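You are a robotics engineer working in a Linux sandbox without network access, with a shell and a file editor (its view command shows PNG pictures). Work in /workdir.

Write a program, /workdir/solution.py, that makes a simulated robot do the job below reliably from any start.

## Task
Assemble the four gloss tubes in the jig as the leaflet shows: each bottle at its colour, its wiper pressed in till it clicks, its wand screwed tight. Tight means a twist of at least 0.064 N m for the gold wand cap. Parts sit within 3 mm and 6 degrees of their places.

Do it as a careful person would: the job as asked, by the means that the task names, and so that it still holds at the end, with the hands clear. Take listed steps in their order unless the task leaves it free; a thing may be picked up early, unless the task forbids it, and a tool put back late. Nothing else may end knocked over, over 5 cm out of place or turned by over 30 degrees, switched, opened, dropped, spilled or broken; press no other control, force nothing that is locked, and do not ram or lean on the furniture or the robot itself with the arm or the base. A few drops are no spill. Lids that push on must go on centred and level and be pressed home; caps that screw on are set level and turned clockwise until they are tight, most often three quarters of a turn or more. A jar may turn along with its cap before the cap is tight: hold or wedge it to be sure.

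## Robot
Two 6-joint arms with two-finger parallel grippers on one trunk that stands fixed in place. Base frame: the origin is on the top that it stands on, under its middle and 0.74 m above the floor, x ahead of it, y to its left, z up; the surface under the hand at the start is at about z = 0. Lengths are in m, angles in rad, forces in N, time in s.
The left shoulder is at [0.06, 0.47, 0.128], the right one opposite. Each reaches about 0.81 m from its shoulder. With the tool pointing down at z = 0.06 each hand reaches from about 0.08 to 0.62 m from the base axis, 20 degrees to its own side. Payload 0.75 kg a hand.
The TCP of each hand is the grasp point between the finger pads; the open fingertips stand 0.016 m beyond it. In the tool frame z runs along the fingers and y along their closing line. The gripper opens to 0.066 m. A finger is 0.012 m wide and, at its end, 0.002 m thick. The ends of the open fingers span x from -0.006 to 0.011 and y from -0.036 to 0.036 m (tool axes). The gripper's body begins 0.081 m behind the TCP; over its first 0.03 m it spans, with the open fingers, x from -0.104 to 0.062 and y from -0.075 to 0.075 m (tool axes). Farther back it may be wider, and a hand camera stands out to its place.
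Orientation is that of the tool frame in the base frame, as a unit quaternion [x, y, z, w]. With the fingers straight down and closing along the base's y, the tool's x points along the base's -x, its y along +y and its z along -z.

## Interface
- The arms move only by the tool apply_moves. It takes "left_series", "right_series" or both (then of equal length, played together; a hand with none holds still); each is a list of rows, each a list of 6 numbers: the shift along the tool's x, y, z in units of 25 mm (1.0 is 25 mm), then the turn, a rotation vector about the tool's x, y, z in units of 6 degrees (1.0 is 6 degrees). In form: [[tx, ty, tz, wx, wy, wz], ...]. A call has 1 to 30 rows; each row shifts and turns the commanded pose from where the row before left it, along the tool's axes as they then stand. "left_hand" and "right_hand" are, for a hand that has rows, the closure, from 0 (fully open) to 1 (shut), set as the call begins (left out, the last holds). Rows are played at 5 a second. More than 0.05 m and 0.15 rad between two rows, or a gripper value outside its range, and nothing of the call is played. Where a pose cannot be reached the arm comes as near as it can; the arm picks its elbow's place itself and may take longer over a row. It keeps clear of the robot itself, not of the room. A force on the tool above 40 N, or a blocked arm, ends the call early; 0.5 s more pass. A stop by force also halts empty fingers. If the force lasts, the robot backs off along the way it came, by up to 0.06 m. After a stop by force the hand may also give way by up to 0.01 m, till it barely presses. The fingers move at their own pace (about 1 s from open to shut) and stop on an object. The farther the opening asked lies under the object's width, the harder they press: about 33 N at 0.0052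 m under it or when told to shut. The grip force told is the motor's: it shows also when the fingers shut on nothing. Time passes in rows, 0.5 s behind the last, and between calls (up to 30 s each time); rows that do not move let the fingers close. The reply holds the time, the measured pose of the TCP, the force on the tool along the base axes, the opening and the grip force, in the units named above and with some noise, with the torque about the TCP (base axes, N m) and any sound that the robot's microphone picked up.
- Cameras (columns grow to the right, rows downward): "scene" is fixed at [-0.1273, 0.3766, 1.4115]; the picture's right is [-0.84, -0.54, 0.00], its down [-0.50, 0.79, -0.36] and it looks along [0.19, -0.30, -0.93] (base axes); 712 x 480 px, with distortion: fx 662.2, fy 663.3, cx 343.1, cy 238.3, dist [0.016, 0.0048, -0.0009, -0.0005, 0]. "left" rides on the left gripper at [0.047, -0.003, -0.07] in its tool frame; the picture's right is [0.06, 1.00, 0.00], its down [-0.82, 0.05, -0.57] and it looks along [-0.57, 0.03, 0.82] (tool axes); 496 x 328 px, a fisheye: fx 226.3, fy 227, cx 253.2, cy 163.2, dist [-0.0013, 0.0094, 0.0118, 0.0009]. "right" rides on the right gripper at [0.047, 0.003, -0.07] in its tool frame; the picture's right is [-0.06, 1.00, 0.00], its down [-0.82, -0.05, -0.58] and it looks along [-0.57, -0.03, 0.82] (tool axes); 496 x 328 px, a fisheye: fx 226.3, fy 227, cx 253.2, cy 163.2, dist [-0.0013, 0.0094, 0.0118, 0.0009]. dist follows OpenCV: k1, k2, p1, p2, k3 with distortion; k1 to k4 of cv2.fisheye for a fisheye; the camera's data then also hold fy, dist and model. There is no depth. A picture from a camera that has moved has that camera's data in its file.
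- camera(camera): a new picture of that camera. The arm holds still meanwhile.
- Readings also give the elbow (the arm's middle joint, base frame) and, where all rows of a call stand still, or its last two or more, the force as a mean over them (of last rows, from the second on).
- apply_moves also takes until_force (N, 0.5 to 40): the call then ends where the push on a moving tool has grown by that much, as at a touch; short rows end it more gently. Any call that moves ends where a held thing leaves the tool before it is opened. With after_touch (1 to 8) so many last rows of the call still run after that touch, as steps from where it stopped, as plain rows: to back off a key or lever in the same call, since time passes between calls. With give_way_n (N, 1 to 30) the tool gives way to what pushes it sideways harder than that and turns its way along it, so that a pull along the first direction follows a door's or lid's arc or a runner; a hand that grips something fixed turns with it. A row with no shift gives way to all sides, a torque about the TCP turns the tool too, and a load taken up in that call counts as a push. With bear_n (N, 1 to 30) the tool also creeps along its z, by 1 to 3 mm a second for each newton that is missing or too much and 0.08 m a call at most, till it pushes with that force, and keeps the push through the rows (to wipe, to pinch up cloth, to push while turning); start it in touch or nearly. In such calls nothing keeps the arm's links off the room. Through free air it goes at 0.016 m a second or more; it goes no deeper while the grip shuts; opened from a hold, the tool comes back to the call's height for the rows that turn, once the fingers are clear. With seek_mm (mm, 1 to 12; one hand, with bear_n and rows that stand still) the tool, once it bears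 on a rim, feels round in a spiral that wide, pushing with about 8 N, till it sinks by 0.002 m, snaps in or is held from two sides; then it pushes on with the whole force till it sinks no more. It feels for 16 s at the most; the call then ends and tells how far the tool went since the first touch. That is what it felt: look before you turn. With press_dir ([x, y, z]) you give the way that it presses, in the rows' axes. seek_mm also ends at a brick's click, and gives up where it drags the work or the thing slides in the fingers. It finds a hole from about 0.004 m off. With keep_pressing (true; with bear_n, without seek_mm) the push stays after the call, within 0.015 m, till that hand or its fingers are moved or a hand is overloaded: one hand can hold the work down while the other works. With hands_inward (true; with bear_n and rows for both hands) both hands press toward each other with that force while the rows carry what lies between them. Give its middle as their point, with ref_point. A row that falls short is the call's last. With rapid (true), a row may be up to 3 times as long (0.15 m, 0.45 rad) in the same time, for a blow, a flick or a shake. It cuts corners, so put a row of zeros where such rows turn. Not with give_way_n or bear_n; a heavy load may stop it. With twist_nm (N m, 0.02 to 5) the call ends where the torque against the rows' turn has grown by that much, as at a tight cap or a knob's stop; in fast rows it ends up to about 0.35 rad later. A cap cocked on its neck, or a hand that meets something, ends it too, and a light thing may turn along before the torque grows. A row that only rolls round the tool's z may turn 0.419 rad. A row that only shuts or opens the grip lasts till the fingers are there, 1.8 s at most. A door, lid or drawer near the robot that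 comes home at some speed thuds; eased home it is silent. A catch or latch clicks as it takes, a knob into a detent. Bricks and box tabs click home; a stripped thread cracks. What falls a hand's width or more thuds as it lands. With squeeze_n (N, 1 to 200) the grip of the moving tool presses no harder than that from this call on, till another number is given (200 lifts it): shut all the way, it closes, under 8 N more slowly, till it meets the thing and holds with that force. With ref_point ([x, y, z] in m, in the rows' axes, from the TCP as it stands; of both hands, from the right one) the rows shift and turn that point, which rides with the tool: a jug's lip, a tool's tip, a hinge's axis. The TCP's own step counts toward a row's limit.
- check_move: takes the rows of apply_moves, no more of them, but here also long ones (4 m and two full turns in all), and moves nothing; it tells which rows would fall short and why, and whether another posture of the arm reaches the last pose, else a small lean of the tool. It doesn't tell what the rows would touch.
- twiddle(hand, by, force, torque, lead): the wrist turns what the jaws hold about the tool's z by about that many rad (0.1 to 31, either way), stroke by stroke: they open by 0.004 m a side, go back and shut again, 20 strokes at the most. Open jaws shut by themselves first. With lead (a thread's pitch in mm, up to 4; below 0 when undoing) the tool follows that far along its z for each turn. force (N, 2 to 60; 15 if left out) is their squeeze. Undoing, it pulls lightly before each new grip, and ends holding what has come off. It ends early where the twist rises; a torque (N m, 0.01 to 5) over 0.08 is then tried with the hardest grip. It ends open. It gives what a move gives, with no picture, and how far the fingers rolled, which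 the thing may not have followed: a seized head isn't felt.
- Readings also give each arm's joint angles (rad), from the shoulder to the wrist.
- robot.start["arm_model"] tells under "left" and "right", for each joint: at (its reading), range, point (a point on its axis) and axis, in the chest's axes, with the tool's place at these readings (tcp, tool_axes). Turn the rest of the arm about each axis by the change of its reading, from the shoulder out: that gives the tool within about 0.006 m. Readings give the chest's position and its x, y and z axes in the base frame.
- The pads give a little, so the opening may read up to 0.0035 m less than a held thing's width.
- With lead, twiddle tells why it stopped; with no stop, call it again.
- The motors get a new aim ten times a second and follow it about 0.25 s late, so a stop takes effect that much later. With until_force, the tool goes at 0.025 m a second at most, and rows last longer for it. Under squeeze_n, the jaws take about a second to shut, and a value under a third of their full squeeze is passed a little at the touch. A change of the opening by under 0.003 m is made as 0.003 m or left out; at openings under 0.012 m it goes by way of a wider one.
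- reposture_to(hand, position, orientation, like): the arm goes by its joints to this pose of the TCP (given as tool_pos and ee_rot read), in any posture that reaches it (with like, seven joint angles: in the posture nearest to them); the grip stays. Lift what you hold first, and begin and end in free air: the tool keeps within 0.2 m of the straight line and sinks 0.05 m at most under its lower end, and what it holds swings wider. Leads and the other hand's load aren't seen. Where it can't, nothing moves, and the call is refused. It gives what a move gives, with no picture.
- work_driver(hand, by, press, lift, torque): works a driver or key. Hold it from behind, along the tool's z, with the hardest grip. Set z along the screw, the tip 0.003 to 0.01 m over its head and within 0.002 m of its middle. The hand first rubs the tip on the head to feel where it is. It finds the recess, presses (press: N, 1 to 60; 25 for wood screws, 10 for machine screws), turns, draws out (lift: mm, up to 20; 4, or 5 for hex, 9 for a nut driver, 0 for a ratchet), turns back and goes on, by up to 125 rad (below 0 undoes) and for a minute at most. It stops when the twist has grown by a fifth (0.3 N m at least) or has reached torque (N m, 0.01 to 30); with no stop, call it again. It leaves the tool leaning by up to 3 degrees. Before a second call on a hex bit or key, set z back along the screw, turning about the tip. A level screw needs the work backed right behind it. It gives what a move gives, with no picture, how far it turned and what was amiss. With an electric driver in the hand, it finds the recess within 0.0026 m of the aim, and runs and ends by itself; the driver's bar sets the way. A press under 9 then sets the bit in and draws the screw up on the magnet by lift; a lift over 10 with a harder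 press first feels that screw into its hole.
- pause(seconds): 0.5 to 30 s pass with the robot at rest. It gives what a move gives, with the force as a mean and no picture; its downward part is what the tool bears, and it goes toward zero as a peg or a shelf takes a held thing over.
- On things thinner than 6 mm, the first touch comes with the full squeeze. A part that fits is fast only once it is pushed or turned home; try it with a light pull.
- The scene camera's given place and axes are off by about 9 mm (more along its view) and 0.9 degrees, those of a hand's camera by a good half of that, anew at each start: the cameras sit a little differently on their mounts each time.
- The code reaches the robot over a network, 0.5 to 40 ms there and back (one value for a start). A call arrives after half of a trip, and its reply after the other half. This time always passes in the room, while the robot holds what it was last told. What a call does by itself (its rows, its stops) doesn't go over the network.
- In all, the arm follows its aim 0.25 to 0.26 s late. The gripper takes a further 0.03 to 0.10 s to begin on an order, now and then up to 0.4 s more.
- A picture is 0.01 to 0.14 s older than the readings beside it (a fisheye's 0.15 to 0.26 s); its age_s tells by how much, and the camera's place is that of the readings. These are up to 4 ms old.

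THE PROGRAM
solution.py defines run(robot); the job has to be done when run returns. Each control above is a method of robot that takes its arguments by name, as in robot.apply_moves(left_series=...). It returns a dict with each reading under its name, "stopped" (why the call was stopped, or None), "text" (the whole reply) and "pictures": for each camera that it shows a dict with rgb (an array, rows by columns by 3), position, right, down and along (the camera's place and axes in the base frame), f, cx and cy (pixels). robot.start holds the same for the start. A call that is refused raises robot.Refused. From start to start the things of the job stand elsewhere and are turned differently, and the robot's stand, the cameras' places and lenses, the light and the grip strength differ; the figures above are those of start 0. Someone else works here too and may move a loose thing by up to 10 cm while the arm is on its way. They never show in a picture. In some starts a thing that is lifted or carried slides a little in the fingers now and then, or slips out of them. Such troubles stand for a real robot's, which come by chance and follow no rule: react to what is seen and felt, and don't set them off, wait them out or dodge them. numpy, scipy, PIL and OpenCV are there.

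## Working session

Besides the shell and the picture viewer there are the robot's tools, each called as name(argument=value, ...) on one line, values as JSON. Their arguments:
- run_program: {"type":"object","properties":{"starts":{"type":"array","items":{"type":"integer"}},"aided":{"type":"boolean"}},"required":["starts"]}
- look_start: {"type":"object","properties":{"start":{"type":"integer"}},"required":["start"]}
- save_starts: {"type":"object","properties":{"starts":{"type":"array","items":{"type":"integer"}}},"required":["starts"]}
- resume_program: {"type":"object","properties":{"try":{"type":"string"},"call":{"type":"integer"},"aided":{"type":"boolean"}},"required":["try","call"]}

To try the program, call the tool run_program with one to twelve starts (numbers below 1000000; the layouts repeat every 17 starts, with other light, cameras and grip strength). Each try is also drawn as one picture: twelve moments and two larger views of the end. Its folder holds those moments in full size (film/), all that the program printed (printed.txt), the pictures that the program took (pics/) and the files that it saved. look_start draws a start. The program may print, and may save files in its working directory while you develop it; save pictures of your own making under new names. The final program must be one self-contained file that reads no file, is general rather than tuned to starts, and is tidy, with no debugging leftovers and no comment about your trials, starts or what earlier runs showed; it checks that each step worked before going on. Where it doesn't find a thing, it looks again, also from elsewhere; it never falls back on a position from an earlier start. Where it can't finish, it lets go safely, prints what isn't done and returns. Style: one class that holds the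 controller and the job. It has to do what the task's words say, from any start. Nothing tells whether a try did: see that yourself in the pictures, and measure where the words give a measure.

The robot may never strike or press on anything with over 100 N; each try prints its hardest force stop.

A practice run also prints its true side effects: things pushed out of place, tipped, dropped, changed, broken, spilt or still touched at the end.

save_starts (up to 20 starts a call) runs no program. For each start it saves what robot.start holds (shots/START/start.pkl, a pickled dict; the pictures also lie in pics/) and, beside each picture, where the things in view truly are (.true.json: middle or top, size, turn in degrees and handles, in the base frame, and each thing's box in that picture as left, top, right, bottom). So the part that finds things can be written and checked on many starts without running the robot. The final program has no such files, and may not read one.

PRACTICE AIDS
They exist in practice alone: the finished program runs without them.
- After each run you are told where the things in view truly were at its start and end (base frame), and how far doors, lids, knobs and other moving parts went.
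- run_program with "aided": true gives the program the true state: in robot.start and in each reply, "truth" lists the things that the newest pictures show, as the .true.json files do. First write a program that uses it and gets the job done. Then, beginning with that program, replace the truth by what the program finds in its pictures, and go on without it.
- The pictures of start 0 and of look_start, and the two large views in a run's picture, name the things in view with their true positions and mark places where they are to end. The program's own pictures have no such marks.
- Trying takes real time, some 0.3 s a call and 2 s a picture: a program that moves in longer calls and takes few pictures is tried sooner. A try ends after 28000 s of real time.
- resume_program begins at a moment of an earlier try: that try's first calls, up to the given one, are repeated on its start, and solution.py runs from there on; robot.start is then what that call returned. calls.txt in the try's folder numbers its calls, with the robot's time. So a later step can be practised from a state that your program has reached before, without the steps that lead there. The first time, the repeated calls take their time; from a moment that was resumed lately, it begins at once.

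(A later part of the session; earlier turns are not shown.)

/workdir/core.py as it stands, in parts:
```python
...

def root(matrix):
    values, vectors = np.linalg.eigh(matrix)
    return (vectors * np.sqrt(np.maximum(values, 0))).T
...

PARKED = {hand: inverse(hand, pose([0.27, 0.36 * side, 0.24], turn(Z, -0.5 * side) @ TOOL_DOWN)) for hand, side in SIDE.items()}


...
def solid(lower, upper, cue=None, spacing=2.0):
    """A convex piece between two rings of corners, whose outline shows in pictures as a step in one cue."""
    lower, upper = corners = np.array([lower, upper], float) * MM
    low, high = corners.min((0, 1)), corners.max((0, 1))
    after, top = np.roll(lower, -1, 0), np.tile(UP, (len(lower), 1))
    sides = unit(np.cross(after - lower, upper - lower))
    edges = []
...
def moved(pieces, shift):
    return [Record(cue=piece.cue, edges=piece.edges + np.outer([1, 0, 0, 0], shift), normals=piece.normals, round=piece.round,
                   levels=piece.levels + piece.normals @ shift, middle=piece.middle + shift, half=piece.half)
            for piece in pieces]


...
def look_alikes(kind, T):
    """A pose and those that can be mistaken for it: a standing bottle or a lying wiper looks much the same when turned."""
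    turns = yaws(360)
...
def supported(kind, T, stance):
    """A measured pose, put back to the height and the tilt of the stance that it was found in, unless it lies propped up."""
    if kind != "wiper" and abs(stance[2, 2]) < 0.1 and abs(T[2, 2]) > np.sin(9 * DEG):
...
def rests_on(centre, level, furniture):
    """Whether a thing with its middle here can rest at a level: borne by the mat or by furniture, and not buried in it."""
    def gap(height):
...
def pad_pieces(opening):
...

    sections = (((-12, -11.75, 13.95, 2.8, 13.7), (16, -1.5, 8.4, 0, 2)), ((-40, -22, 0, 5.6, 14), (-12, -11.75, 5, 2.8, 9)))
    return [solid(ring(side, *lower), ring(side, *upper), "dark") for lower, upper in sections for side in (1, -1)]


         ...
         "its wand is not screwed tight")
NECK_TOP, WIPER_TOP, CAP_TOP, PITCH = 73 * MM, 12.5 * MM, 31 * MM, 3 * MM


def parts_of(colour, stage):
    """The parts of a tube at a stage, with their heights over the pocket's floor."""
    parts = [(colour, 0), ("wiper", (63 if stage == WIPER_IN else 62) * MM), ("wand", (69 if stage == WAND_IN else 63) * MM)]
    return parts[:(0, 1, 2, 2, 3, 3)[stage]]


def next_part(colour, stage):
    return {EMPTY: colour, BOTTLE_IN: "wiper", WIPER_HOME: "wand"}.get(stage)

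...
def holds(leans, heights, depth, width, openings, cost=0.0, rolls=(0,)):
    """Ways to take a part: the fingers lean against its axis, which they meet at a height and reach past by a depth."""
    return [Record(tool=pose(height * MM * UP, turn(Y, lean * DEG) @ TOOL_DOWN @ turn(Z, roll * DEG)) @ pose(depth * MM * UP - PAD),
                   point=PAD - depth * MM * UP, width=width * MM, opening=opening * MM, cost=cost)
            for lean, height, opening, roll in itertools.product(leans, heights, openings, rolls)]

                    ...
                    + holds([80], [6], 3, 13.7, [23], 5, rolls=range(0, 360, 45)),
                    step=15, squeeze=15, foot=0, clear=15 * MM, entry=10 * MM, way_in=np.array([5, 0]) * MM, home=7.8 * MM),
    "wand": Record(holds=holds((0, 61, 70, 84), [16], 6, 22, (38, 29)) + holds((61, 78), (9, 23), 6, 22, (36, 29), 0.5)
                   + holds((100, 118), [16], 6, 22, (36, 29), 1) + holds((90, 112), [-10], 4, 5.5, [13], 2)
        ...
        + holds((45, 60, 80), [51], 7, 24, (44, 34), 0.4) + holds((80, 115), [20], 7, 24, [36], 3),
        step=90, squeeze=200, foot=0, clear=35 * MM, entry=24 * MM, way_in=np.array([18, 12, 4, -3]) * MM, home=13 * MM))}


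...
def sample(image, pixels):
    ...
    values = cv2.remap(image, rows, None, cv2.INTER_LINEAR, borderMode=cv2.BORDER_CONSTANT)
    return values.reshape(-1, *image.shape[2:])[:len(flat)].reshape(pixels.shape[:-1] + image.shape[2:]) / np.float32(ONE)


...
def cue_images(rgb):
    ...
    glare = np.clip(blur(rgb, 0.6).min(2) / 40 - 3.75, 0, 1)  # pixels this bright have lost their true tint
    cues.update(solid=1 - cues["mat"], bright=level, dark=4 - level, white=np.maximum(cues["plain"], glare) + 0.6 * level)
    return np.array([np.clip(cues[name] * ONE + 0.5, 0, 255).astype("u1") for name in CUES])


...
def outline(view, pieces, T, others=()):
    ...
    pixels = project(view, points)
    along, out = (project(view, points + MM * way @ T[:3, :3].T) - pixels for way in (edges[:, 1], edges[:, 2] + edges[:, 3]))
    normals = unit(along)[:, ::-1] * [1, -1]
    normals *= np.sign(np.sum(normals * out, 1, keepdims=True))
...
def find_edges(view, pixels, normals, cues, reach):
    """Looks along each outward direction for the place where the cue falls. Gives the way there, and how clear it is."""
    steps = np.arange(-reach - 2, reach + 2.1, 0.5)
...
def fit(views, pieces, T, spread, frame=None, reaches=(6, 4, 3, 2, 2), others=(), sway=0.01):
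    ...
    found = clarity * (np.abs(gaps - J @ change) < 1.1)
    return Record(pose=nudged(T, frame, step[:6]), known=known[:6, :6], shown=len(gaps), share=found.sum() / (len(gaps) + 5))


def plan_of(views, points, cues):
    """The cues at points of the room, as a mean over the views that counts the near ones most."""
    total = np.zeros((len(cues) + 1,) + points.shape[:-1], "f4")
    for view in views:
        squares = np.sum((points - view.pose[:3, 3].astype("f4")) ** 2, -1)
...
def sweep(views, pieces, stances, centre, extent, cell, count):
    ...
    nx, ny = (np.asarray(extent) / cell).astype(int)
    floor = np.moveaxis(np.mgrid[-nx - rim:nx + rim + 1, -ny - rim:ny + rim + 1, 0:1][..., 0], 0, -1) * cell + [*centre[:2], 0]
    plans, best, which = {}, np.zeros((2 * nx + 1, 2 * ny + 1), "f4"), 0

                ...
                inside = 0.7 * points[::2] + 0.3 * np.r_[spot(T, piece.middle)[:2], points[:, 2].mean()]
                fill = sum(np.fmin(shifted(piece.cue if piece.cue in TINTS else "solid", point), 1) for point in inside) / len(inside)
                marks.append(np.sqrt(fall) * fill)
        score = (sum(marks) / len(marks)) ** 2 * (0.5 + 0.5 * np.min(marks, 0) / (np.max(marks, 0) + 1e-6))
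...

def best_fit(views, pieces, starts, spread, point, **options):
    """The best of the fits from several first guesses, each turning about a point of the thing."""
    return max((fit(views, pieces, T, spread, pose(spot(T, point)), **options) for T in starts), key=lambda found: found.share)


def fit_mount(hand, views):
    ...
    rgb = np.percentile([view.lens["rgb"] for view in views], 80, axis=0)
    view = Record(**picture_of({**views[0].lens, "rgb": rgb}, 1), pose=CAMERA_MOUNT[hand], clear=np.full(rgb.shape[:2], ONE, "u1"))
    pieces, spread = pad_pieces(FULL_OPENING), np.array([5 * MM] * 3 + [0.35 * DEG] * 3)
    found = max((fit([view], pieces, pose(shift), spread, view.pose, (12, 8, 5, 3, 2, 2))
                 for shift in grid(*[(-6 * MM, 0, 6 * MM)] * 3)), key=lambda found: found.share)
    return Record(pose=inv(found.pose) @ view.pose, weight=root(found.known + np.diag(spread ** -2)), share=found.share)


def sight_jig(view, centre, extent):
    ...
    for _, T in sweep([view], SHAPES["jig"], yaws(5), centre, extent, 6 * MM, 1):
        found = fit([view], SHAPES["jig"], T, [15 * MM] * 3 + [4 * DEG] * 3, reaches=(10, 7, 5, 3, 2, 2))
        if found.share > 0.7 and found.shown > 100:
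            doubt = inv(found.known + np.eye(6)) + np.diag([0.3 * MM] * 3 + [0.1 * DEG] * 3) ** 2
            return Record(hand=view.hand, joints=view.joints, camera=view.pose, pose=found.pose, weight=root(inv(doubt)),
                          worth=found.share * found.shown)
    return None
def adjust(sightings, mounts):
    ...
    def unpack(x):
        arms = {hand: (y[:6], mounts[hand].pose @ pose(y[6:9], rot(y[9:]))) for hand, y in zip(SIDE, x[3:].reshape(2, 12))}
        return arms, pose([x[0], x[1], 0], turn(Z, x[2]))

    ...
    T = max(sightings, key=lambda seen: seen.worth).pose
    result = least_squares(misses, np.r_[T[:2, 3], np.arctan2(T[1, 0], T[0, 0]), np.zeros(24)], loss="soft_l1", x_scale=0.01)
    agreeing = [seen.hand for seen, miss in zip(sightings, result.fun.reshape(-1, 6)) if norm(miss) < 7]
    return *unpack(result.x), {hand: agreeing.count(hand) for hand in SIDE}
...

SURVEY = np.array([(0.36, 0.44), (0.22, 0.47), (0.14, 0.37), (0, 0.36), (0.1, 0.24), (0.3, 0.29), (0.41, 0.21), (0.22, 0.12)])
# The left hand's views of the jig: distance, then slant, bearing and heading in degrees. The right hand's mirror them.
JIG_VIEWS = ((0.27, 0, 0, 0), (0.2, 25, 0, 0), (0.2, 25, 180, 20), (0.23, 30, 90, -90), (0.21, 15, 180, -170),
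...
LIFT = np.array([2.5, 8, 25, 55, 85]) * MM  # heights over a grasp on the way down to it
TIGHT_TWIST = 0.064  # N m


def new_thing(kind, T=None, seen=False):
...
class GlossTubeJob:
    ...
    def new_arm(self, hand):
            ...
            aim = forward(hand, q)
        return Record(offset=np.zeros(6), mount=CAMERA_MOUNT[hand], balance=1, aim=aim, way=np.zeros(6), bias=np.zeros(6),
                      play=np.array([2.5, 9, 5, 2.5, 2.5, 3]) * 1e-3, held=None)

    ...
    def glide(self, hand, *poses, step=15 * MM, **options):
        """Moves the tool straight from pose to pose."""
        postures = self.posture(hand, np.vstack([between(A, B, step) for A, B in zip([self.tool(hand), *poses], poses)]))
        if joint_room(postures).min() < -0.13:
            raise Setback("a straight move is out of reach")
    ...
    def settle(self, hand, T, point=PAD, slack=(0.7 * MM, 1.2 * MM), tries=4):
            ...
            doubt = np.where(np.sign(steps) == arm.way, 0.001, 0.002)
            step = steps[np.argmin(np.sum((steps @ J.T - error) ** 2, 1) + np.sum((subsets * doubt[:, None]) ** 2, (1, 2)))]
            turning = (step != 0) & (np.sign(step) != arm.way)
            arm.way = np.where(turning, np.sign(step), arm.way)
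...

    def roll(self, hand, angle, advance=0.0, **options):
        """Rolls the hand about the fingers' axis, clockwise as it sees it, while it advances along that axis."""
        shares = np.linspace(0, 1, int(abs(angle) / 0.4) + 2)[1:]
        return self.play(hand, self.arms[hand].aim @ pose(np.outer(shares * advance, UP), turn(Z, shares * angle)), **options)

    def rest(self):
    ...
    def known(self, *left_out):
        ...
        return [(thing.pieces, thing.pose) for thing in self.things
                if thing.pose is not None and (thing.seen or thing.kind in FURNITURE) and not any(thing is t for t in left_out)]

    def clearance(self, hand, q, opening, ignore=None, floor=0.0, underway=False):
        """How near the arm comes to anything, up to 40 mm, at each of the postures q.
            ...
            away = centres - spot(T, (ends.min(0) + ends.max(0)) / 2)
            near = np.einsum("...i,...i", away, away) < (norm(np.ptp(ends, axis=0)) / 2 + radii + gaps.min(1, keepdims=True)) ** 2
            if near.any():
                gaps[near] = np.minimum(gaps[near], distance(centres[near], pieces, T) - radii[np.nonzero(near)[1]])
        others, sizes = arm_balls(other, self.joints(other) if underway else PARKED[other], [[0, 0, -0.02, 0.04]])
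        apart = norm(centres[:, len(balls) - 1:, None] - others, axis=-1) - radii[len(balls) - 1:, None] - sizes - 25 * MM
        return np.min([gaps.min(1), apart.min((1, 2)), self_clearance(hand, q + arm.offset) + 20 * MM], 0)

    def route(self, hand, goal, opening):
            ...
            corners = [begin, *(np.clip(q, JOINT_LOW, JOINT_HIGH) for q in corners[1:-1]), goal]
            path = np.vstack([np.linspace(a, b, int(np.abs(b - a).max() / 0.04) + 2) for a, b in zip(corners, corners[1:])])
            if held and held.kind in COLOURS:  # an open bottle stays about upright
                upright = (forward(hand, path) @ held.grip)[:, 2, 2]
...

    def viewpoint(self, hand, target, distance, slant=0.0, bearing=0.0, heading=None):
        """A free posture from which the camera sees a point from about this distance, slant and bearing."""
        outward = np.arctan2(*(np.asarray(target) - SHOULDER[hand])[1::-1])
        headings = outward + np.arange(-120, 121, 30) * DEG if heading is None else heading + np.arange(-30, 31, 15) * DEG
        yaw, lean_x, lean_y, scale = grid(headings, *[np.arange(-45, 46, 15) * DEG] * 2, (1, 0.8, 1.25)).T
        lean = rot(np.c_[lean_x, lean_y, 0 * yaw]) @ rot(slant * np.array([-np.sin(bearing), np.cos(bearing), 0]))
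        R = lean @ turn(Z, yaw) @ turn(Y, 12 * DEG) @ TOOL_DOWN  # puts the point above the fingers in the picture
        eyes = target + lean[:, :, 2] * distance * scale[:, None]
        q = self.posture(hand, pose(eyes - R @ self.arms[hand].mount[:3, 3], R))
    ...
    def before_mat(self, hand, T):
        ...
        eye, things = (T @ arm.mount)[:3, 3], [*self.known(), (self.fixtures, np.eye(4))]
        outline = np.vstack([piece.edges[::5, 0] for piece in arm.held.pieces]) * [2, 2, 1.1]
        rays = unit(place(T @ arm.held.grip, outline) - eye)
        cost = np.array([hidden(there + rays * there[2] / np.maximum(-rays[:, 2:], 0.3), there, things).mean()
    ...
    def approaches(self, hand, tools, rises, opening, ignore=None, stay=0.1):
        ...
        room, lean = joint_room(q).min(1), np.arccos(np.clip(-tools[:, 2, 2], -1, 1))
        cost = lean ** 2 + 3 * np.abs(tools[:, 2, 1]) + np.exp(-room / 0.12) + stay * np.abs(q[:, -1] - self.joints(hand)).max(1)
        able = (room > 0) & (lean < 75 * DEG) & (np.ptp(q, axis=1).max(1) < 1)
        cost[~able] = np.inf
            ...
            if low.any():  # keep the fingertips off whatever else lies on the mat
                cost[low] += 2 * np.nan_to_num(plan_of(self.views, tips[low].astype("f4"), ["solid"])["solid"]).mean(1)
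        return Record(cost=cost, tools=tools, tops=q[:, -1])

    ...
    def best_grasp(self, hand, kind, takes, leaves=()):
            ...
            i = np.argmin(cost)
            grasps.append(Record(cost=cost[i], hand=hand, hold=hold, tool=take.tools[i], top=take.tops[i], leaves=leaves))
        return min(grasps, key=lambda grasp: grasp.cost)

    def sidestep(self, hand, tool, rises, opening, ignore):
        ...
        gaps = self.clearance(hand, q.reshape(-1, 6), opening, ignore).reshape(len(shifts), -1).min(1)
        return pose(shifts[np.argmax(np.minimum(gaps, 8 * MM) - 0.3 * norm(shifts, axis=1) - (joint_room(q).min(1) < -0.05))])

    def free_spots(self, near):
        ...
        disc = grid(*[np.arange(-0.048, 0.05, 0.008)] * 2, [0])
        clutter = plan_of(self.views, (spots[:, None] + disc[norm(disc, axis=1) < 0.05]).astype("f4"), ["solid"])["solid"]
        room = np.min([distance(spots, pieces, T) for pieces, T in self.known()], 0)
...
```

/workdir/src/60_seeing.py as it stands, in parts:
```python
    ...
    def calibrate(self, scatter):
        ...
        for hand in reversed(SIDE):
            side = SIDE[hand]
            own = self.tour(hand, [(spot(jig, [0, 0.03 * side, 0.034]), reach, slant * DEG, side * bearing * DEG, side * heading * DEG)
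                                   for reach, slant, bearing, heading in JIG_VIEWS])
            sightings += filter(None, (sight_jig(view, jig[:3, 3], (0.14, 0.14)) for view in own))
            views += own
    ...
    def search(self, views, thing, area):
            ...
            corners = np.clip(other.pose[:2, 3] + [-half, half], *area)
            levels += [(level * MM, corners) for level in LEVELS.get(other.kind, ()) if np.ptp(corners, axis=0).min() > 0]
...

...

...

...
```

```bash
cd /workdir; cp -r src src_pretidy; cat > e_4.py <<'E'
from ed import sub
import re
# ---- geometry
sub('g','''PARKED = {hand: inverse(hand, pose([0.27, 0.36 * side, 0.24], turn(Z, -0.5 * side) @ TOOL_DOWN)) for hand, side in SIDE.items()}''',
'''PARKED = {hand: inverse(hand, pose([0.27, 0.36 * side, 0.24], turn(Z, -0.5 * side) @ TOOL_DOWN))
          for hand, side in SIDE.items()}''')
sub('g','''def root(matrix):
''','''def leeway(*amounts):
    """Three shifts in mm and three turns in degrees."""
    return np.array(amounts) * MM_DEG


def root(matrix):
''')
# ---- world
sub('w','''    return [Record(cue=piece.cue, edges=piece.edges + np.outer([1, 0, 0, 0], shift), normals=piece.normals, round=piece.round,
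                   levels=piece.levels + piece.normals @ shift, middle=piece.middle + shift, half=piece.half)
''','''    return [Record(cue=piece.cue, edges=piece.edges + np.outer([1, 0, 0, 0], shift), normals=piece.normals,
                   round=piece.round, levels=piece.levels + piece.normals @ shift, middle=piece.middle + shift,
                   half=piece.half)
''')
sub('w','''    """A convex piece between two rings of corners, whose outline shows in pictures as a step in one cue."""
''','''    """A convex piece between two rings of corners, whose outline shows in pictures as a step in one cue.

    Its `edges` are points, each with the direction of its edge and the normals of the two faces that meet there.
    """
''')
sub('w','''"""A pose and those that can be mistaken for it: a standing bottle or a lying wiper looks much the same when turned."""''',
'''"""A pose and those that look much like it: a standing bottle's or a lying wiper's other turns."""''')
sub('w','''"""A measured pose, put back to the height and the tilt of the stance that it was found in, unless it lies propped up."""''',
'''"""A measured pose, put back to the height and the tilt of its stance, unless the part lies propped up."""''')
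sub('w','''"""Whether a thing with its middle here can rest at a level: borne by the mat or by furniture, and not buried in it."""''',
'''"""Whether a thing with its middle here can rest at a level: borne by the mat or furniture, and not buried."""''')
sub('w','''    sections = (((-12, -11.75, 13.95, 2.8, 13.7), (16, -1.5, 8.4, 0, 2)), ((-40, -22, 0, 5.6, 14), (-12, -11.75, 5, 2.8, 9)))
''','''    sections = (((-12, -11.75, 13.95, 2.8, 13.7), (16, -1.5, 8.4, 0, 2)),
                ((-40, -22, 0, 5.6, 14), (-12, -11.75, 5, 2.8, 9)))
''')
sub('w','''    parts = [(colour, 0), ("wiper", (63 if stage == WIPER_IN else 62) * MM), ("wand", (69 if stage == WAND_IN else 63) * MM)]
''','''    parts = [(colour, 0), ("wiper", (63 if stage == WIPER_IN else 62) * MM),
             ("wand", (69 if stage == WAND_IN else 63) * MM)]
''')
sub('w','''def next_part(colour, stage):
''','''def seat_height(colour, stage):
    """How high over the pocket's floor the topmost part of a tube sits at a stage."""
    return parts_of(colour, stage)[-1][1]


def next_part(colour, stage):
''')
sub('w','''    return [Record(tool=pose(height * MM * UP, turn(Y, lean * DEG) @ TOOL_DOWN @ turn(Z, roll * DEG)) @ pose(depth * MM * UP - PAD),
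                   point=PAD - depth * MM * UP, width=width * MM, opening=opening * MM, cost=cost)
''','''    point = PAD - depth * MM * UP
    return [Record(tool=pose(height * MM * UP, turn(Y, lean * DEG) @ TOOL_DOWN @ turn(Z, roll * DEG)) @ pose(-point),
                   point=point, width=width * MM, opening=opening * MM, cost=cost)
''')
sub('w','''squeeze=15, foot=0, clear=15 * MM, entry=10 * MM, way_in=np.array([5, 0]) * MM, home=7.8 * MM),''','''squeeze=15, foot=0, clear=15 * MM, entry=10 * MM,
                    way_in=np.array([5, 0]) * MM, home=7.8 * MM),''')
sub('w','''clear=35 * MM, entry=24 * MM, way_in=np.array([18, 12, 4, -3]) * MM, home=13 * MM))}''','''clear=35 * MM, entry=24 * MM,
        way_in=np.array([18, 12, 4, -3]) * MM, home=13 * MM))}''')
# ---- vision
sub('v','''    return values.reshape(-1, *image.shape[2:])[:len(flat)].reshape(pixels.shape[:-1] + image.shape[2:]) / np.float32(ONE)
''','''    values = values.reshape(-1, *image.shape[2:])[:len(flat)]
    return values.reshape(pixels.shape[:-1] + image.shape[2:]) / np.float32(ONE)
''')
sub('v','''    cues.update(solid=1 - cues["mat"], bright=level, dark=4 - level, white=np.maximum(cues["plain"], glare) + 0.6 * level)
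''','''    cues.update(solid=1 - cues["mat"], bright=level, dark=4 - level,
                white=np.maximum(cues["plain"], glare) + 0.6 * level)
''')
sub('v','''- pixels for way in (edges[:, 1], edges[:, 2] + edges[:, 3]))''','''- pixels
                  for way in (edges[:, 1], edges[:, 2] + edges[:, 3]))''')
sub('v','''"""Looks along each outward direction for the place where the cue falls. Gives the way there, and how clear it is."""''',
'''"""Looks along each outward direction for where the cue falls. Gives the way there, and how clear the edge is."""''')
sub('v','''known=known[:6, :6], shown=len(gaps), share=found.sum() / (len(gaps) + 5))
''','''known=known[:6, :6], shown=len(gaps),
                  share=found.sum() / (len(gaps) + 5))


def clearest(fits):
    return max(fits, key=lambda found: found.share)
''')
sub('v','''    floor = np.moveaxis(np.mgrid[-nx - rim:nx + rim + 1, -ny - rim:ny + rim + 1, 0:1][..., 0], 0, -1) * cell + [*centre[:2], 0]
''','''    cells = np.moveaxis(np.mgrid[-nx - rim:nx + rim + 1, -ny - rim:ny + rim + 1, 0:1][..., 0], 0, -1)
    floor = cells * cell + [*centre[:2], 0]
''')
sub('v','''                fill = sum(np.fmin(shifted(piece.cue if piece.cue in TINTS else "solid", point), 1) for point in inside) / len(inside)
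''','''                filling = piece.cue if piece.cue in TINTS else "solid"
                fill = sum(np.fmin(shifted(filling, point), 1) for point in inside) / len(inside)
''')
sub('v','''    return max((fit(views, pieces, T, spread, pose(spot(T, point)), **options) for T in starts), key=lambda found: found.share)
''','''    return clearest(fit(views, pieces, T, spread, pose(spot(T, point)), **options) for T in guesses)
''')
sub('v','def best_fit(views, pieces, starts,','def best_fit(views, pieces, guesses,')
sub('v','''pose=CAMERA_MOUNT[hand], clear=np.full(rgb.shape[:2], ONE, "u1"))
    pieces, spread = pad_pieces(FULL_OPENING), np.array([5 * MM] * 3 + [0.35 * DEG] * 3)
    found = max((fit([view], pieces, pose(shift), spread, view.pose, (12, 8, 5, 3, 2, 2))
                 for shift in grid(*[(-6 * MM, 0, 6 * MM)] * 3)), key=lambda found: found.share)
    return Record(pose=inv(found.pose) @ view.pose, weight=root(found.known + np.diag(spread ** -2)), share=found.share)
''','''pose=CAMERA_MOUNT[hand],
                  clear=np.full(rgb.shape[:2], ONE, "u1"))
    pieces, spread = pad_pieces(FULL_OPENING), leeway(5, 5, 5, 0.35, 0.35, 0.35)
    found = clearest(fit([view], pieces, pose(shift), spread, view.pose, (12, 8, 5, 3, 2, 2))
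                     for shift in grid(*[(-6 * MM, 0, 6 * MM)] * 3))
    return Record(pose=inv(found.pose) @ view.pose, weight=root(found.known + np.diag(spread ** -2)))
''')
sub('v','[15 * MM] * 3 + [4 * DEG] * 3','leeway(15, 15, 15, 4, 4, 4)')
sub('v','np.diag([0.3 * MM] * 3 + [0.1 * DEG] * 3) ** 2','np.diag(leeway(0.3, 0.3, 0.3, 0.1, 0.1, 0.1)) ** 2')
sub('v','''pose=found.pose, weight=root(inv(doubt)),
                          worth=found.share * found.shown)''','''pose=found.pose,
                          weight=root(inv(doubt)), worth=found.share * found.shown)''')
sub('v','''rot(y[9:]))) for hand, y in zip(SIDE, x[3:].reshape(2, 12))}''','''rot(y[9:])))
                for hand, y in zip(SIDE, x[3:].reshape(2, 12))}''')
sub('v','''    result = least_squares(misses, np.r_[T[:2, 3], np.arctan2(T[1, 0], T[0, 0]), np.zeros(24)], loss="soft_l1", x_scale=0.01)
''','''    guess = np.r_[T[:2, 3], np.arctan2(T[1, 0], T[0, 0]), np.zeros(24)]
    result = least_squares(misses, guess, loss="soft_l1", x_scale=0.01)
''')
# ---- motion
sub('m','''SURVEY = np.array([(0.36, 0.44), (0.22, 0.47), (0.14, 0.37), (0, 0.36), (0.1, 0.24), (0.3, 0.29), (0.41, 0.21), (0.22, 0.12)])
''','''# The spots that the left hand looks down on to see its half of the mat. The right hand's mirror them.
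SURVEY = np.array([(0.36, 0.44), (0.22, 0.47), (0.14, 0.37), (0, 0.36), (0.1, 0.24), (0.3, 0.29), (0.41, 0.21),
                   (0.22, 0.12)])
''')
sub('m','''TIGHT_TWIST = 0.064  # N m
''','''TIGHT_TWIST = 0.064  # N m
PATIENCE = 8  # setbacks after which a step is given up
''')
sub('m','''way=np.zeros(6), bias=np.zeros(6),
                      play=''','''way=np.zeros(6),
                      bias=np.zeros(6), play=''')
sub('m','''        postures = self.posture(hand, np.vstack([between(A, B, step) for A, B in zip([self.tool(hand), *poses], poses)]))
''','''        path = np.vstack([between(A, B, step) for A, B in zip([self.tool(hand), *poses], poses)])
        postures = self.posture(hand, path)
''')
sub('m','''            step = steps[np.argmin(np.sum((steps @ J.T - error) ** 2, 1) + np.sum((subsets * doubt[:, None]) ** 2, (1, 2)))]
''','''            left_over = np.sum((steps @ J.T - error) ** 2, 1) + np.sum((subsets * doubt[:, None]) ** 2, (1, 2))
            step = steps[np.argmin(left_over)]
''')
sub('m','''        return self.play(hand, self.arms[hand].aim @ pose(np.outer(shares * advance, UP), turn(Z, shares * angle)), **options)
''','''        return self.play(hand, self.arms[hand].aim @ pose(np.outer(shares * advance, UP), turn(Z, shares * angle)))
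''')
sub('m','def roll(self, hand, angle, advance=0.0, **options):','def roll(self, hand, angle, advance=0.0):')
sub('m','''                if thing.pose is not None and (thing.seen or thing.kind in FURNITURE) and not any(thing is t for t in left_out)]''',
'''                if thing.pose is not None and (thing.seen or thing.kind in FURNITURE)
                and not any(thing is other for other in left_out)]''')
sub('m','''            near = np.einsum("...i,...i", away, away) < (norm(np.ptp(ends, axis=0)) / 2 + radii + gaps.min(1, keepdims=True)) ** 2
''','''            within = norm(np.ptp(ends, axis=0)) / 2 + radii + gaps.min(1, keepdims=True)
            near = np.einsum("...i,...i", away, away) < within ** 2
''')
sub('m','''        apart = norm(centres[:, len(balls) - 1:, None] - others, axis=-1) - radii[len(balls) - 1:, None] - sizes - 25 * MM
''','''        body = slice(len(balls) - 1, None)
        apart = norm(centres[:, body, None] - others, axis=-1) - radii[body, None] - sizes - 25 * MM
''')
sub('m','''int(np.abs(b - a).max() / 0.04) + 2) for a, b in zip(corners, corners[1:])])''','''int(np.abs(b - a).max() / 0.04) + 2)
                              for a, b in zip(corners, corners[1:])])''')
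sub('m','''        outward = np.arctan2(*(np.asarray(target) - SHOULDER[hand])[1::-1])
        headings = outward + np.arange(-120, 121, 30) * DEG if heading is None else heading + np.arange(-30, 31, 15) * DEG
''','''        if heading is None:
            headings = np.arctan2(*(target - SHOULDER[hand])[1::-1]) + np.arange(-120, 121, 30) * DEG
        else:
            headings = heading + np.arange(-30, 31, 15) * DEG
''')
sub('m','def viewpoint(self, hand, target, distance, slant','def viewpoint(self, hand, target, reach, slant')
sub('m','from about this distance, slant and bearing','from about this far, at this slant and bearing')
sub('m','lean[:, :, 2] * distance * scale','lean[:, :, 2] * reach * scale')
sub('m','''        outline = np.vstack([piece.edges[::5, 0] for piece in arm.held.pieces]) * [2, 2, 1.1]
        rays = unit(place(T @ arm.held.grip, outline) - eye)''','''        halo = np.vstack([piece.edges[::5, 0] for piece in arm.held.pieces]) * [2, 2, 1.1]
        rays = unit(place(T @ arm.held.grip, halo) - eye)''')
sub('m','''        cost = lean ** 2 + 3 * np.abs(tools[:, 2, 1]) + np.exp(-room / 0.12) + stay * np.abs(q[:, -1] - self.joints(hand)).max(1)
''','''        change = np.abs(q[:, -1] - self.joints(hand)).max(1)
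        cost = lean ** 2 + 3 * np.abs(tools[:, 2, 1]) + np.exp(-room / 0.12) + stay * change
''')
sub('m','''                cost[low] += 2 * np.nan_to_num(plan_of(self.views, tips[low].astype("f4"), ["solid"])["solid"]).mean(1)
''','''                cost[low] += 2 * np.nan_to_num(self.covered(tips[low])).mean(1)
''')
sub('m','''    def clearance(self, hand, q''','''    def covered(self, points):
        """How far the last survey shows something other than bare mat at points; NaN where it doesn't show them."""
        return plan_of(self.views, points.astype("f4"), ["solid"])["solid"]

    def clearance(self, hand, q''')
sub('m','''top=take.tops[i], leaves=leaves))''','''top=take.tops[i],
                                 leaves=leaves))''')
sub('m','''        return pose(shifts[np.argmax(np.minimum(gaps, 8 * MM) - 0.3 * norm(shifts, axis=1) - (joint_room(q).min(1) < -0.05))])
''','''        worth = np.minimum(gaps, 8 * MM) - 0.3 * norm(shifts, axis=1) - (joint_room(q).min(1) < -0.05)
        return pose(shifts[np.argmax(worth)])
''')
sub('m','''plan_of(self.views, (spots[:, None] + disc[norm(disc, axis=1) < 0.05]).astype("f4"), ["solid"])["solid"]''','''self.covered(spots[:, None] + disc[norm(disc, axis=1) < 0.05])''')
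# ---- seeing
sub('s','''            side = SIDE[hand]
            own = self.tour(hand, [(spot(jig, [0, 0.03 * side, 0.034]), reach, slant * DEG, side * bearing * DEG, side * heading * DEG)
''','''            side = SIDE[hand]
            target = spot(jig, [0, 0.03 * side, 0.034])
            own = self.tour(hand, [(target, reach, slant * DEG, side * bearing * DEG, side * heading * DEG)
''')
sub('s','''            levels += [(level * MM, corners) for level in LEVELS.get(other.kind, ()) if np.ptp(corners, axis=0).min() > 0]
''','''            if np.ptp(corners, axis=0).min() > 0:
                levels += [(level * MM, corners) for level in LEVELS.get(other.kind, ())]
''')
sub('s','np.array([10, 10, 1, 0.5, 0.5, 5] if large else [4, 4, 2, 5, 5, 10]) * MM_DEG','leeway(10, 10, 1, 0.5, 0.5, 5) if large else leeway(4, 4, 2, 5, 5, 10)')
sub('s','''            count = 4 if level or thing.kind in COLOURS else 10
            for score, T in sweep(views, TEMPLATES[thing.kind], stances, corners.mean(0), np.ptp(corners, axis=0) / 2, cell, count):
''','''            count, extent = 4 if level or thing.kind in COLOURS else 10, np.ptp(corners, axis=0) / 2
            for score, T in sweep(views, TEMPLATES[thing.kind], stances, corners.mean(0), extent, cell, count):
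''')
sub('s','''                    places.append(Record(pose=supported(thing.kind, found.pose, T), worth=found.share ** 2 * np.sqrt(score)))
''','''                    worth = found.share ** 2 * np.sqrt(score)
                    places.append(Record(pose=supported(thing.kind, found.pose, T), worth=worth))
''')
sub('s','''blobs(views, main.cue, area) if min(''','''blobs(views, main.cue, area)
                 if min(''')
sub('s','''            if found.worth > 0.03 and all(distance(centre, other.pieces, other.pose) > 3 * MM for other in self.things if other.seen):
''','''            taken = any(distance(centre, other.pieces, other.pose) < 3 * MM for other in self.things if other.seen)
            if found.worth > 0.03 and not taken:
''')
sub('s','''thing = min(self.missing(kind), key=lambda''','''thing = min(self.missing(kind),
                                key=lambda''')
sub('s','''plan_of(self.views, spots.astype("f4"), ["solid"])["solid"] > 0.6''','self.covered(spots) > 0.6')
sub('s','''0.24, 10 * DEG, way) for way in bearings])''','''0.24, 10 * DEG, way)
                                         for way in bearings])''')
sub('s','''"""Measures a thing's place anew in a close view. Tells whether it is there, or may be for all that the view shows."""''',
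'''"""Measures a thing's place anew in a close view. Tells False if the view shows that it isn't there."""''')
sub('s','np.array([4, 4, 1.2, 2.5, 2.5, 6] if lying else [4, 4, 0.7, 0.5, 0.5, 6]) * MM_DEG','leeway(4, 4, 1.2, 2.5, 2.5, 6) if lying else leeway(4, 4, 0.7, 0.5, 0.5, 6)')
sub('s','''"""Measures how a part sits between the fingers. Tells False if it seems to have turned but doesn't show clearly."""''',
'''"""Measures how a part sits in the fingers. Tells False if it seems to have turned but doesn't show clearly."""''')
sub('s','''(7, 5, 3, 2, 2)) for T in nudged(''','''(7, 5, 3, 2, 2))
                for T in nudged(''')
sub('s','''            found = fit([view], pieces, foot, np.array([0.5, 0.5, 0.2, 0.4, 0.4, 1]) * MM_DEG, None, (3, 2, 2), self.in_view(view))
            foot = found.pose
''','''            spread = leeway(0.5, 0.5, 0.2, 0.4, 0.4, 1)
            foot = fit([view], pieces, foot, spread, None, (3, 2, 2), self.in_view(view)).pose
''')
sub('s','''[parts_of(colour, stage)[-1][1] for stage in (TIGHT, WAND_IN)]''','''[seat_height(colour, stage) for stage in (TIGHT, WAND_IN)]''')
f='/workdir/src/60_seeing.py'; t=open(f).read()
t=re.sub(r'np\.array\(\[([\d., ]+)\]\) \* MM_DEG',r'leeway(\1)',t); t=re.sub(r'\bstarts\b','guesses',t); open(f,'w').write(t)
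# ---- job
sub('j','''        return self.follow(hand, [postures[0], *itertools.takewhile(lambda q: joint_room(q) > limit, postures[1:])][1:] or postures[:1],
                           learn=False)
''','''        reachable = list(itertools.takewhile(lambda q: joint_room(q) > limit, postures[1:]))
        self.follow(hand, reachable or postures[:1], learn=False)
''')
sub('j','''        if abs(self.opening(hand) + 0.85 * MM - grasp.hold.width) > (2.05 + 0.8 * min(self.tries, 3)) * MM:  # the pads give
''','''        width = self.opening(hand) + 0.85 * MM  # the pads give a little
        if abs(width - grasp.hold.width) > (2.05 + 0.8 * min(self.tries, 3)) * MM:
''')
sub('j','''                tool = self.best_release(hand, self.resting_places(held.kind, near, yaws(90) @ raised(T, -lowest)), LIFT)
''','''                places = self.resting_places(held.kind, near, yaws(90) @ raised(T, -lowest))
                tool = self.best_release(hand, places, LIFT)
''')
sub('j','''        loose = [thing for thing in self.things
                 if thing.seen and thing.kind not in FURNITURE and distance(''','''        loose = [thing for thing in self.things if thing.seen and thing.kind not in FURNITURE
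                 and distance(''')
sub('j','''LIFT, ignore=part)) for part in parts for hand in SIDE]''','''LIFT, ignore=part))
                 for part in parts for hand in SIDE]''')
sub('j','''            if arm.held and (arm.held.kind != kind or arm.held.doubts or self.best_release(hand, [seat], rises) is None):
                self.put_down(hand)
''','''            held = arm.held
            if held and (held.kind != kind or held.doubts or self.best_release(hand, [seat], rises) is None):
                self.put_down(hand)
''')
sub('j','''"""Brings the better placed hand straight over a tube. Gives it, and its pose with a point of it at that height."""''',
'''"""Brings the better placed hand over a tube. Gives the hand, and its pose with a point of it at a height."""''')
sub('j','''        self.go_over(hand, options(self.check_tube(self.look(hand), colour))[i], 20 * MM, point, slack=(1.5 * MM, 2 * MM))
''','''        foot = self.check_tube(self.look(hand), colour)
        self.go_over(hand, options(foot)[i], 20 * MM, point, slack=(1.5 * MM, 2 * MM))
''')
sub('j','parts_of(colour, WIPER_IN)[-1][1] + WIPER_TOP','seat_height(colour, WIPER_IN) + WIPER_TOP')
t=open('/workdir/src/70_job.py').read()
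a=t.index('    def screw(self, colour):'); b=t.index('    # ------------------------------------------------------------ the whole job')
t=t[:a]+'''    def free_roll(self, hand, tool, opening):
        """The angles between which the hand can roll about a pose without touching anything."""
        rolls = np.arange(-2.8, 2.81, 0.1) + SIDE[hand] * self.posture(hand, tool)[5]
        blocked = self.clearance(hand, self.posture(hand, tool @ pose(R=turn(Z, rolls))), opening) <= MM
        return (rolls[blocked & (rolls < 0)].max(initial=rolls[0] - 0.1) + 0.1,
                rolls[blocked & (rolls > 0)].min(initial=rolls[-1] + 0.1) - 0.1)

    def screw(self, colour):
        """Turns a wand's cap clockwise, stroke by stroke, until the twist shows that it is tight."""
        opening, axis = 37 * MM, np.zeros(3)
        hand, tool = self.come_down_on(colour, seat_height(colour, WAND_IN) + CAP_TOP - MM, axis, opening)
        first, last = self.free_roll(hand, tool, opening)
        self.go_over(hand, tool, 0, axis)
        begin, turned, tight, friction = self.joints(hand)[5], 0.0, False, []

        def angle():
            return SIDE[hand] * (begin - self.joints(hand)[5])

        def on_cap():
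            return 17 * MM < self.opening(hand) < 24 * MM

        while not tight and turned < 7 * np.pi and last - first > 0.8:
            self.fingers(hand, opening)
            self.roll(hand, first - angle())
            for _ in range(2):
                self.roll(hand, 0.05)
                friction.append(self.twist(hand))
            sunk = min(turned, 4 * np.pi) * LEAD
            self.settle(hand, tool @ pose(sunk * UP, turn(Z, angle())), axis, (MM, 1.5 * MM), 3)
            self.fingers(hand, 0, squeeze_n=22 + 4 * min(self.tries, 4))  # they slip before the thread can strip
            twists = np.zeros(5)
            while not tight and angle() < last - 0.1 and on_cap():
                step = 0.1 if twists[-2:].max() > TIGHT_TWIST else min(last - angle(), 0.33)
                self.roll(hand, step, step * LEAD)
                turned += step
                twists = np.r_[twists[1:], self.twist(hand) - np.mean(friction)]
                tight = twists.min() > TIGHT_TWIST and twists.mean() > 1.6 * TIGHT_TWIST
            if not on_cap():
                break
        if tight and turned < 2 * np.pi and not self.tries:  # so soon, it may sit cocked: take the stroke back
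            self.roll(hand, first - angle(), (first - angle()) * LEAD)
            tight = False
        self.fingers(hand, opening)
        self.rise(hand, 45 * MM)
        if not tight:
            raise Setback("the %s tube's cap didn't come tight" % colour)
        self.set_stage(colour, TIGHT)
        if not self.cap_is_down(self.look(hand), colour):
            self.set_stage(colour, WAND_IN)
            raise Setback("the %s tube's cap isn't down" % colour)

'''+t[b:]
open('/workdir/src/70_job.py','w').write(t)
sub('w','NECK_TOP, WIPER_TOP, CAP_TOP, PITCH = 73 * MM, 12.5 * MM, 31 * MM, 3 * MM\n','NECK_TOP, WIPER_TOP, CAP_TOP = 73 * MM, 12.5 * MM, 31 * MM\nLEAD = 3 * MM / (2 * np.pi)  # of the cap\'s thread, for each radian\n')
sub('j','''        back = leaflet.pose[0, 3] + 0.14 if leaflet.seen else self.jig.pose[0, 3] + 0.4  # the leaflet stands before the wall
        self.fixtures = [*FIXTURES, wall(back / MM)]
''','''        back = leaflet.pose[0, 3] + 0.14 if leaflet.seen else self.jig.pose[0, 3] + 0.4
        self.fixtures = [*FIXTURES, wall(back / MM)]  # nothing behind the leaflet is known to be free
''')
sub('j','''            lowest = min(spot(self.tool(hand), PAD)[2], spot(self.tool(hand) @ arm.held.grip, HANDLING[arm.held.kind].foot * UP)[2] if arm.held else 1)
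''','''            lowest = place(self.tool(hand), [PAD, self.tip(hand)] if arm.held else [PAD])[:, 2].min()
''')
sub('j','''    def go_over(self''','''    def tip(self, hand):
        """The end of the held part that goes in first, in the tool frame."""
        held = self.arms[hand].held
        return spot(held.grip, HANDLING[held.kind].foot * UP)

    def go_over(self''')
sub('j','''        tip = spot(self.arms[hand].held.grip, way.foot * UP)
        ahead = unit(tool[:3, 0] * [1, 1, 0])
''','''        tip, ahead = self.tip(hand), unit(tool[:3, 0] * [1, 1, 0])
''')
sub('j','release(3), spot(held.grip, way.foot * UP)','release(3), self.tip(hand)')
sub('j','''            pending = [(stage, failures[colour, stage] // 3, order, colour) for order, (colour, stage) in enumerate(self.stages.items())
                       if stage < TIGHT and failures[colour, stage] < 7]
            if not pending:
                break
            stage, *_, colour = min(pending)
''','''            pending = [(colour, stage) for colour, stage in self.stages.items()
                       if stage < TIGHT and failures[colour, stage] < PATIENCE]
            if not pending:
                break
            colour, stage = min(pending, key=lambda step: (step[1], failures[step] // 3))
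''')
sub('j','''    def run(self):
''','''    def run(self):
        """Takes all the tubes through one stage after the other, as the leaflet does."""
''')
E
python e_4.py && ./build.sh && awk 'length>120{print substr(FILENAME,5,2)":"FNR": "$0}' src/*.py | cut -c1-170; python -c "import core"; cat y13.py | head -30
```

```text
"plan the awkward cases offline"
from rp import *
import core,time
def dry(job):
    def take(part,g):
        print('   take',part.kind,middle(part.kind,part.pose)*1e3,g.hand,'a%.0f o%.0f w%.1f lean%.0f c%.1f'%(np.degrees(np.arccos(-g.hold.tool[2,2])),g.hold.opening*1e3,g.hold.width*1e3,np.degrees(np.arccos(-g.tool[2,2])),g.cost))
        job.things=[t for t in job.things if t is not part]; job.arms[g.hand].held=part; part.hold=g.hold; part.grip=inv(g.hold.tool); job.reading=dict(job.reading)
        T=forward(g.hand,g.top); job.reading[g.hand+'_tool_pos']=T[:3,3]; job.reading[g.hand+'_ee_rot']=Rotation.from_matrix(T[:3,:3]).as_quat()
    job.take=take
    for n in ('park','travel','see_in_hand','look','go_over','glide'): setattr(job,n,lambda *a,**k:None)
    def let_go(h,r): job.arms[h].held=None
    job.let_go=let_go
def case(name,call,colour,kind,T,stage=None):
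    R=Run(name); job,_=R.at(min(x for x in R.calls('advance') if x>=call),'advance',views=True); dry(job)
    job.things=[t for t in job.things if t.kind!=kind]; part=new_thing(kind,T(job),True); job.things.append(part); job.tries=0
    if stage is not None: job.set_stage(colour,stage)
    k,height=parts_of(colour,job.stages[colour]+1)[-1]; way=HANDLING[kind]; rises=np.linspace(way.way_in[-1]+7*MM,way.entry+45*MM,5); seat=raised(job.foot(colour),height)
    print(name,kind)
    for i in range(4):
        t0=time.time()
        try: job.fetch(kind,seat,rises)
        except Setback as e: print('   !!',e,part.pose[:3,2],middle(kind,part.pose)*1e3); part.seen=True; part.pose=pose(middle(kind,part.pose)*[1,1,0])@resting(kind)[2 if part.pose[2,2]<-.6 else 0 if part.pose[2,2]>.93 else 1][0] if 'where it was' in str(e) else part.pose
        print('   %.0fs'%(time.time()-t0),'now',middle(kind,part.pose)*1e3,part.pose[:3,2])
        if any(a.held for a in job.arms.values()): break
W=resting('wiper')
if __name__=='__main__':
    case('015_start4',652,'pink','wiper',lambda j:pose([.2237,.1056,0])@W[2][0])
    case('015_start11',363,'pink','wiper',lambda j:pose([.118,-.1058,0])@W[2][0])
    for k in (0,2,4): case('015_start15',780,'pink','wiper',lambda j:pose(spot(j.jig.pose,[.001,-.054,.034]))@W[1][k])
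    for tilt,k in ((30,0),(48,3),(48,6),(95,8)): case('015_start4',603,'red','wiper',lambda j:j.foot('red')@wiper_in_neck(tilt)[k],BOTTLE_IN)
```

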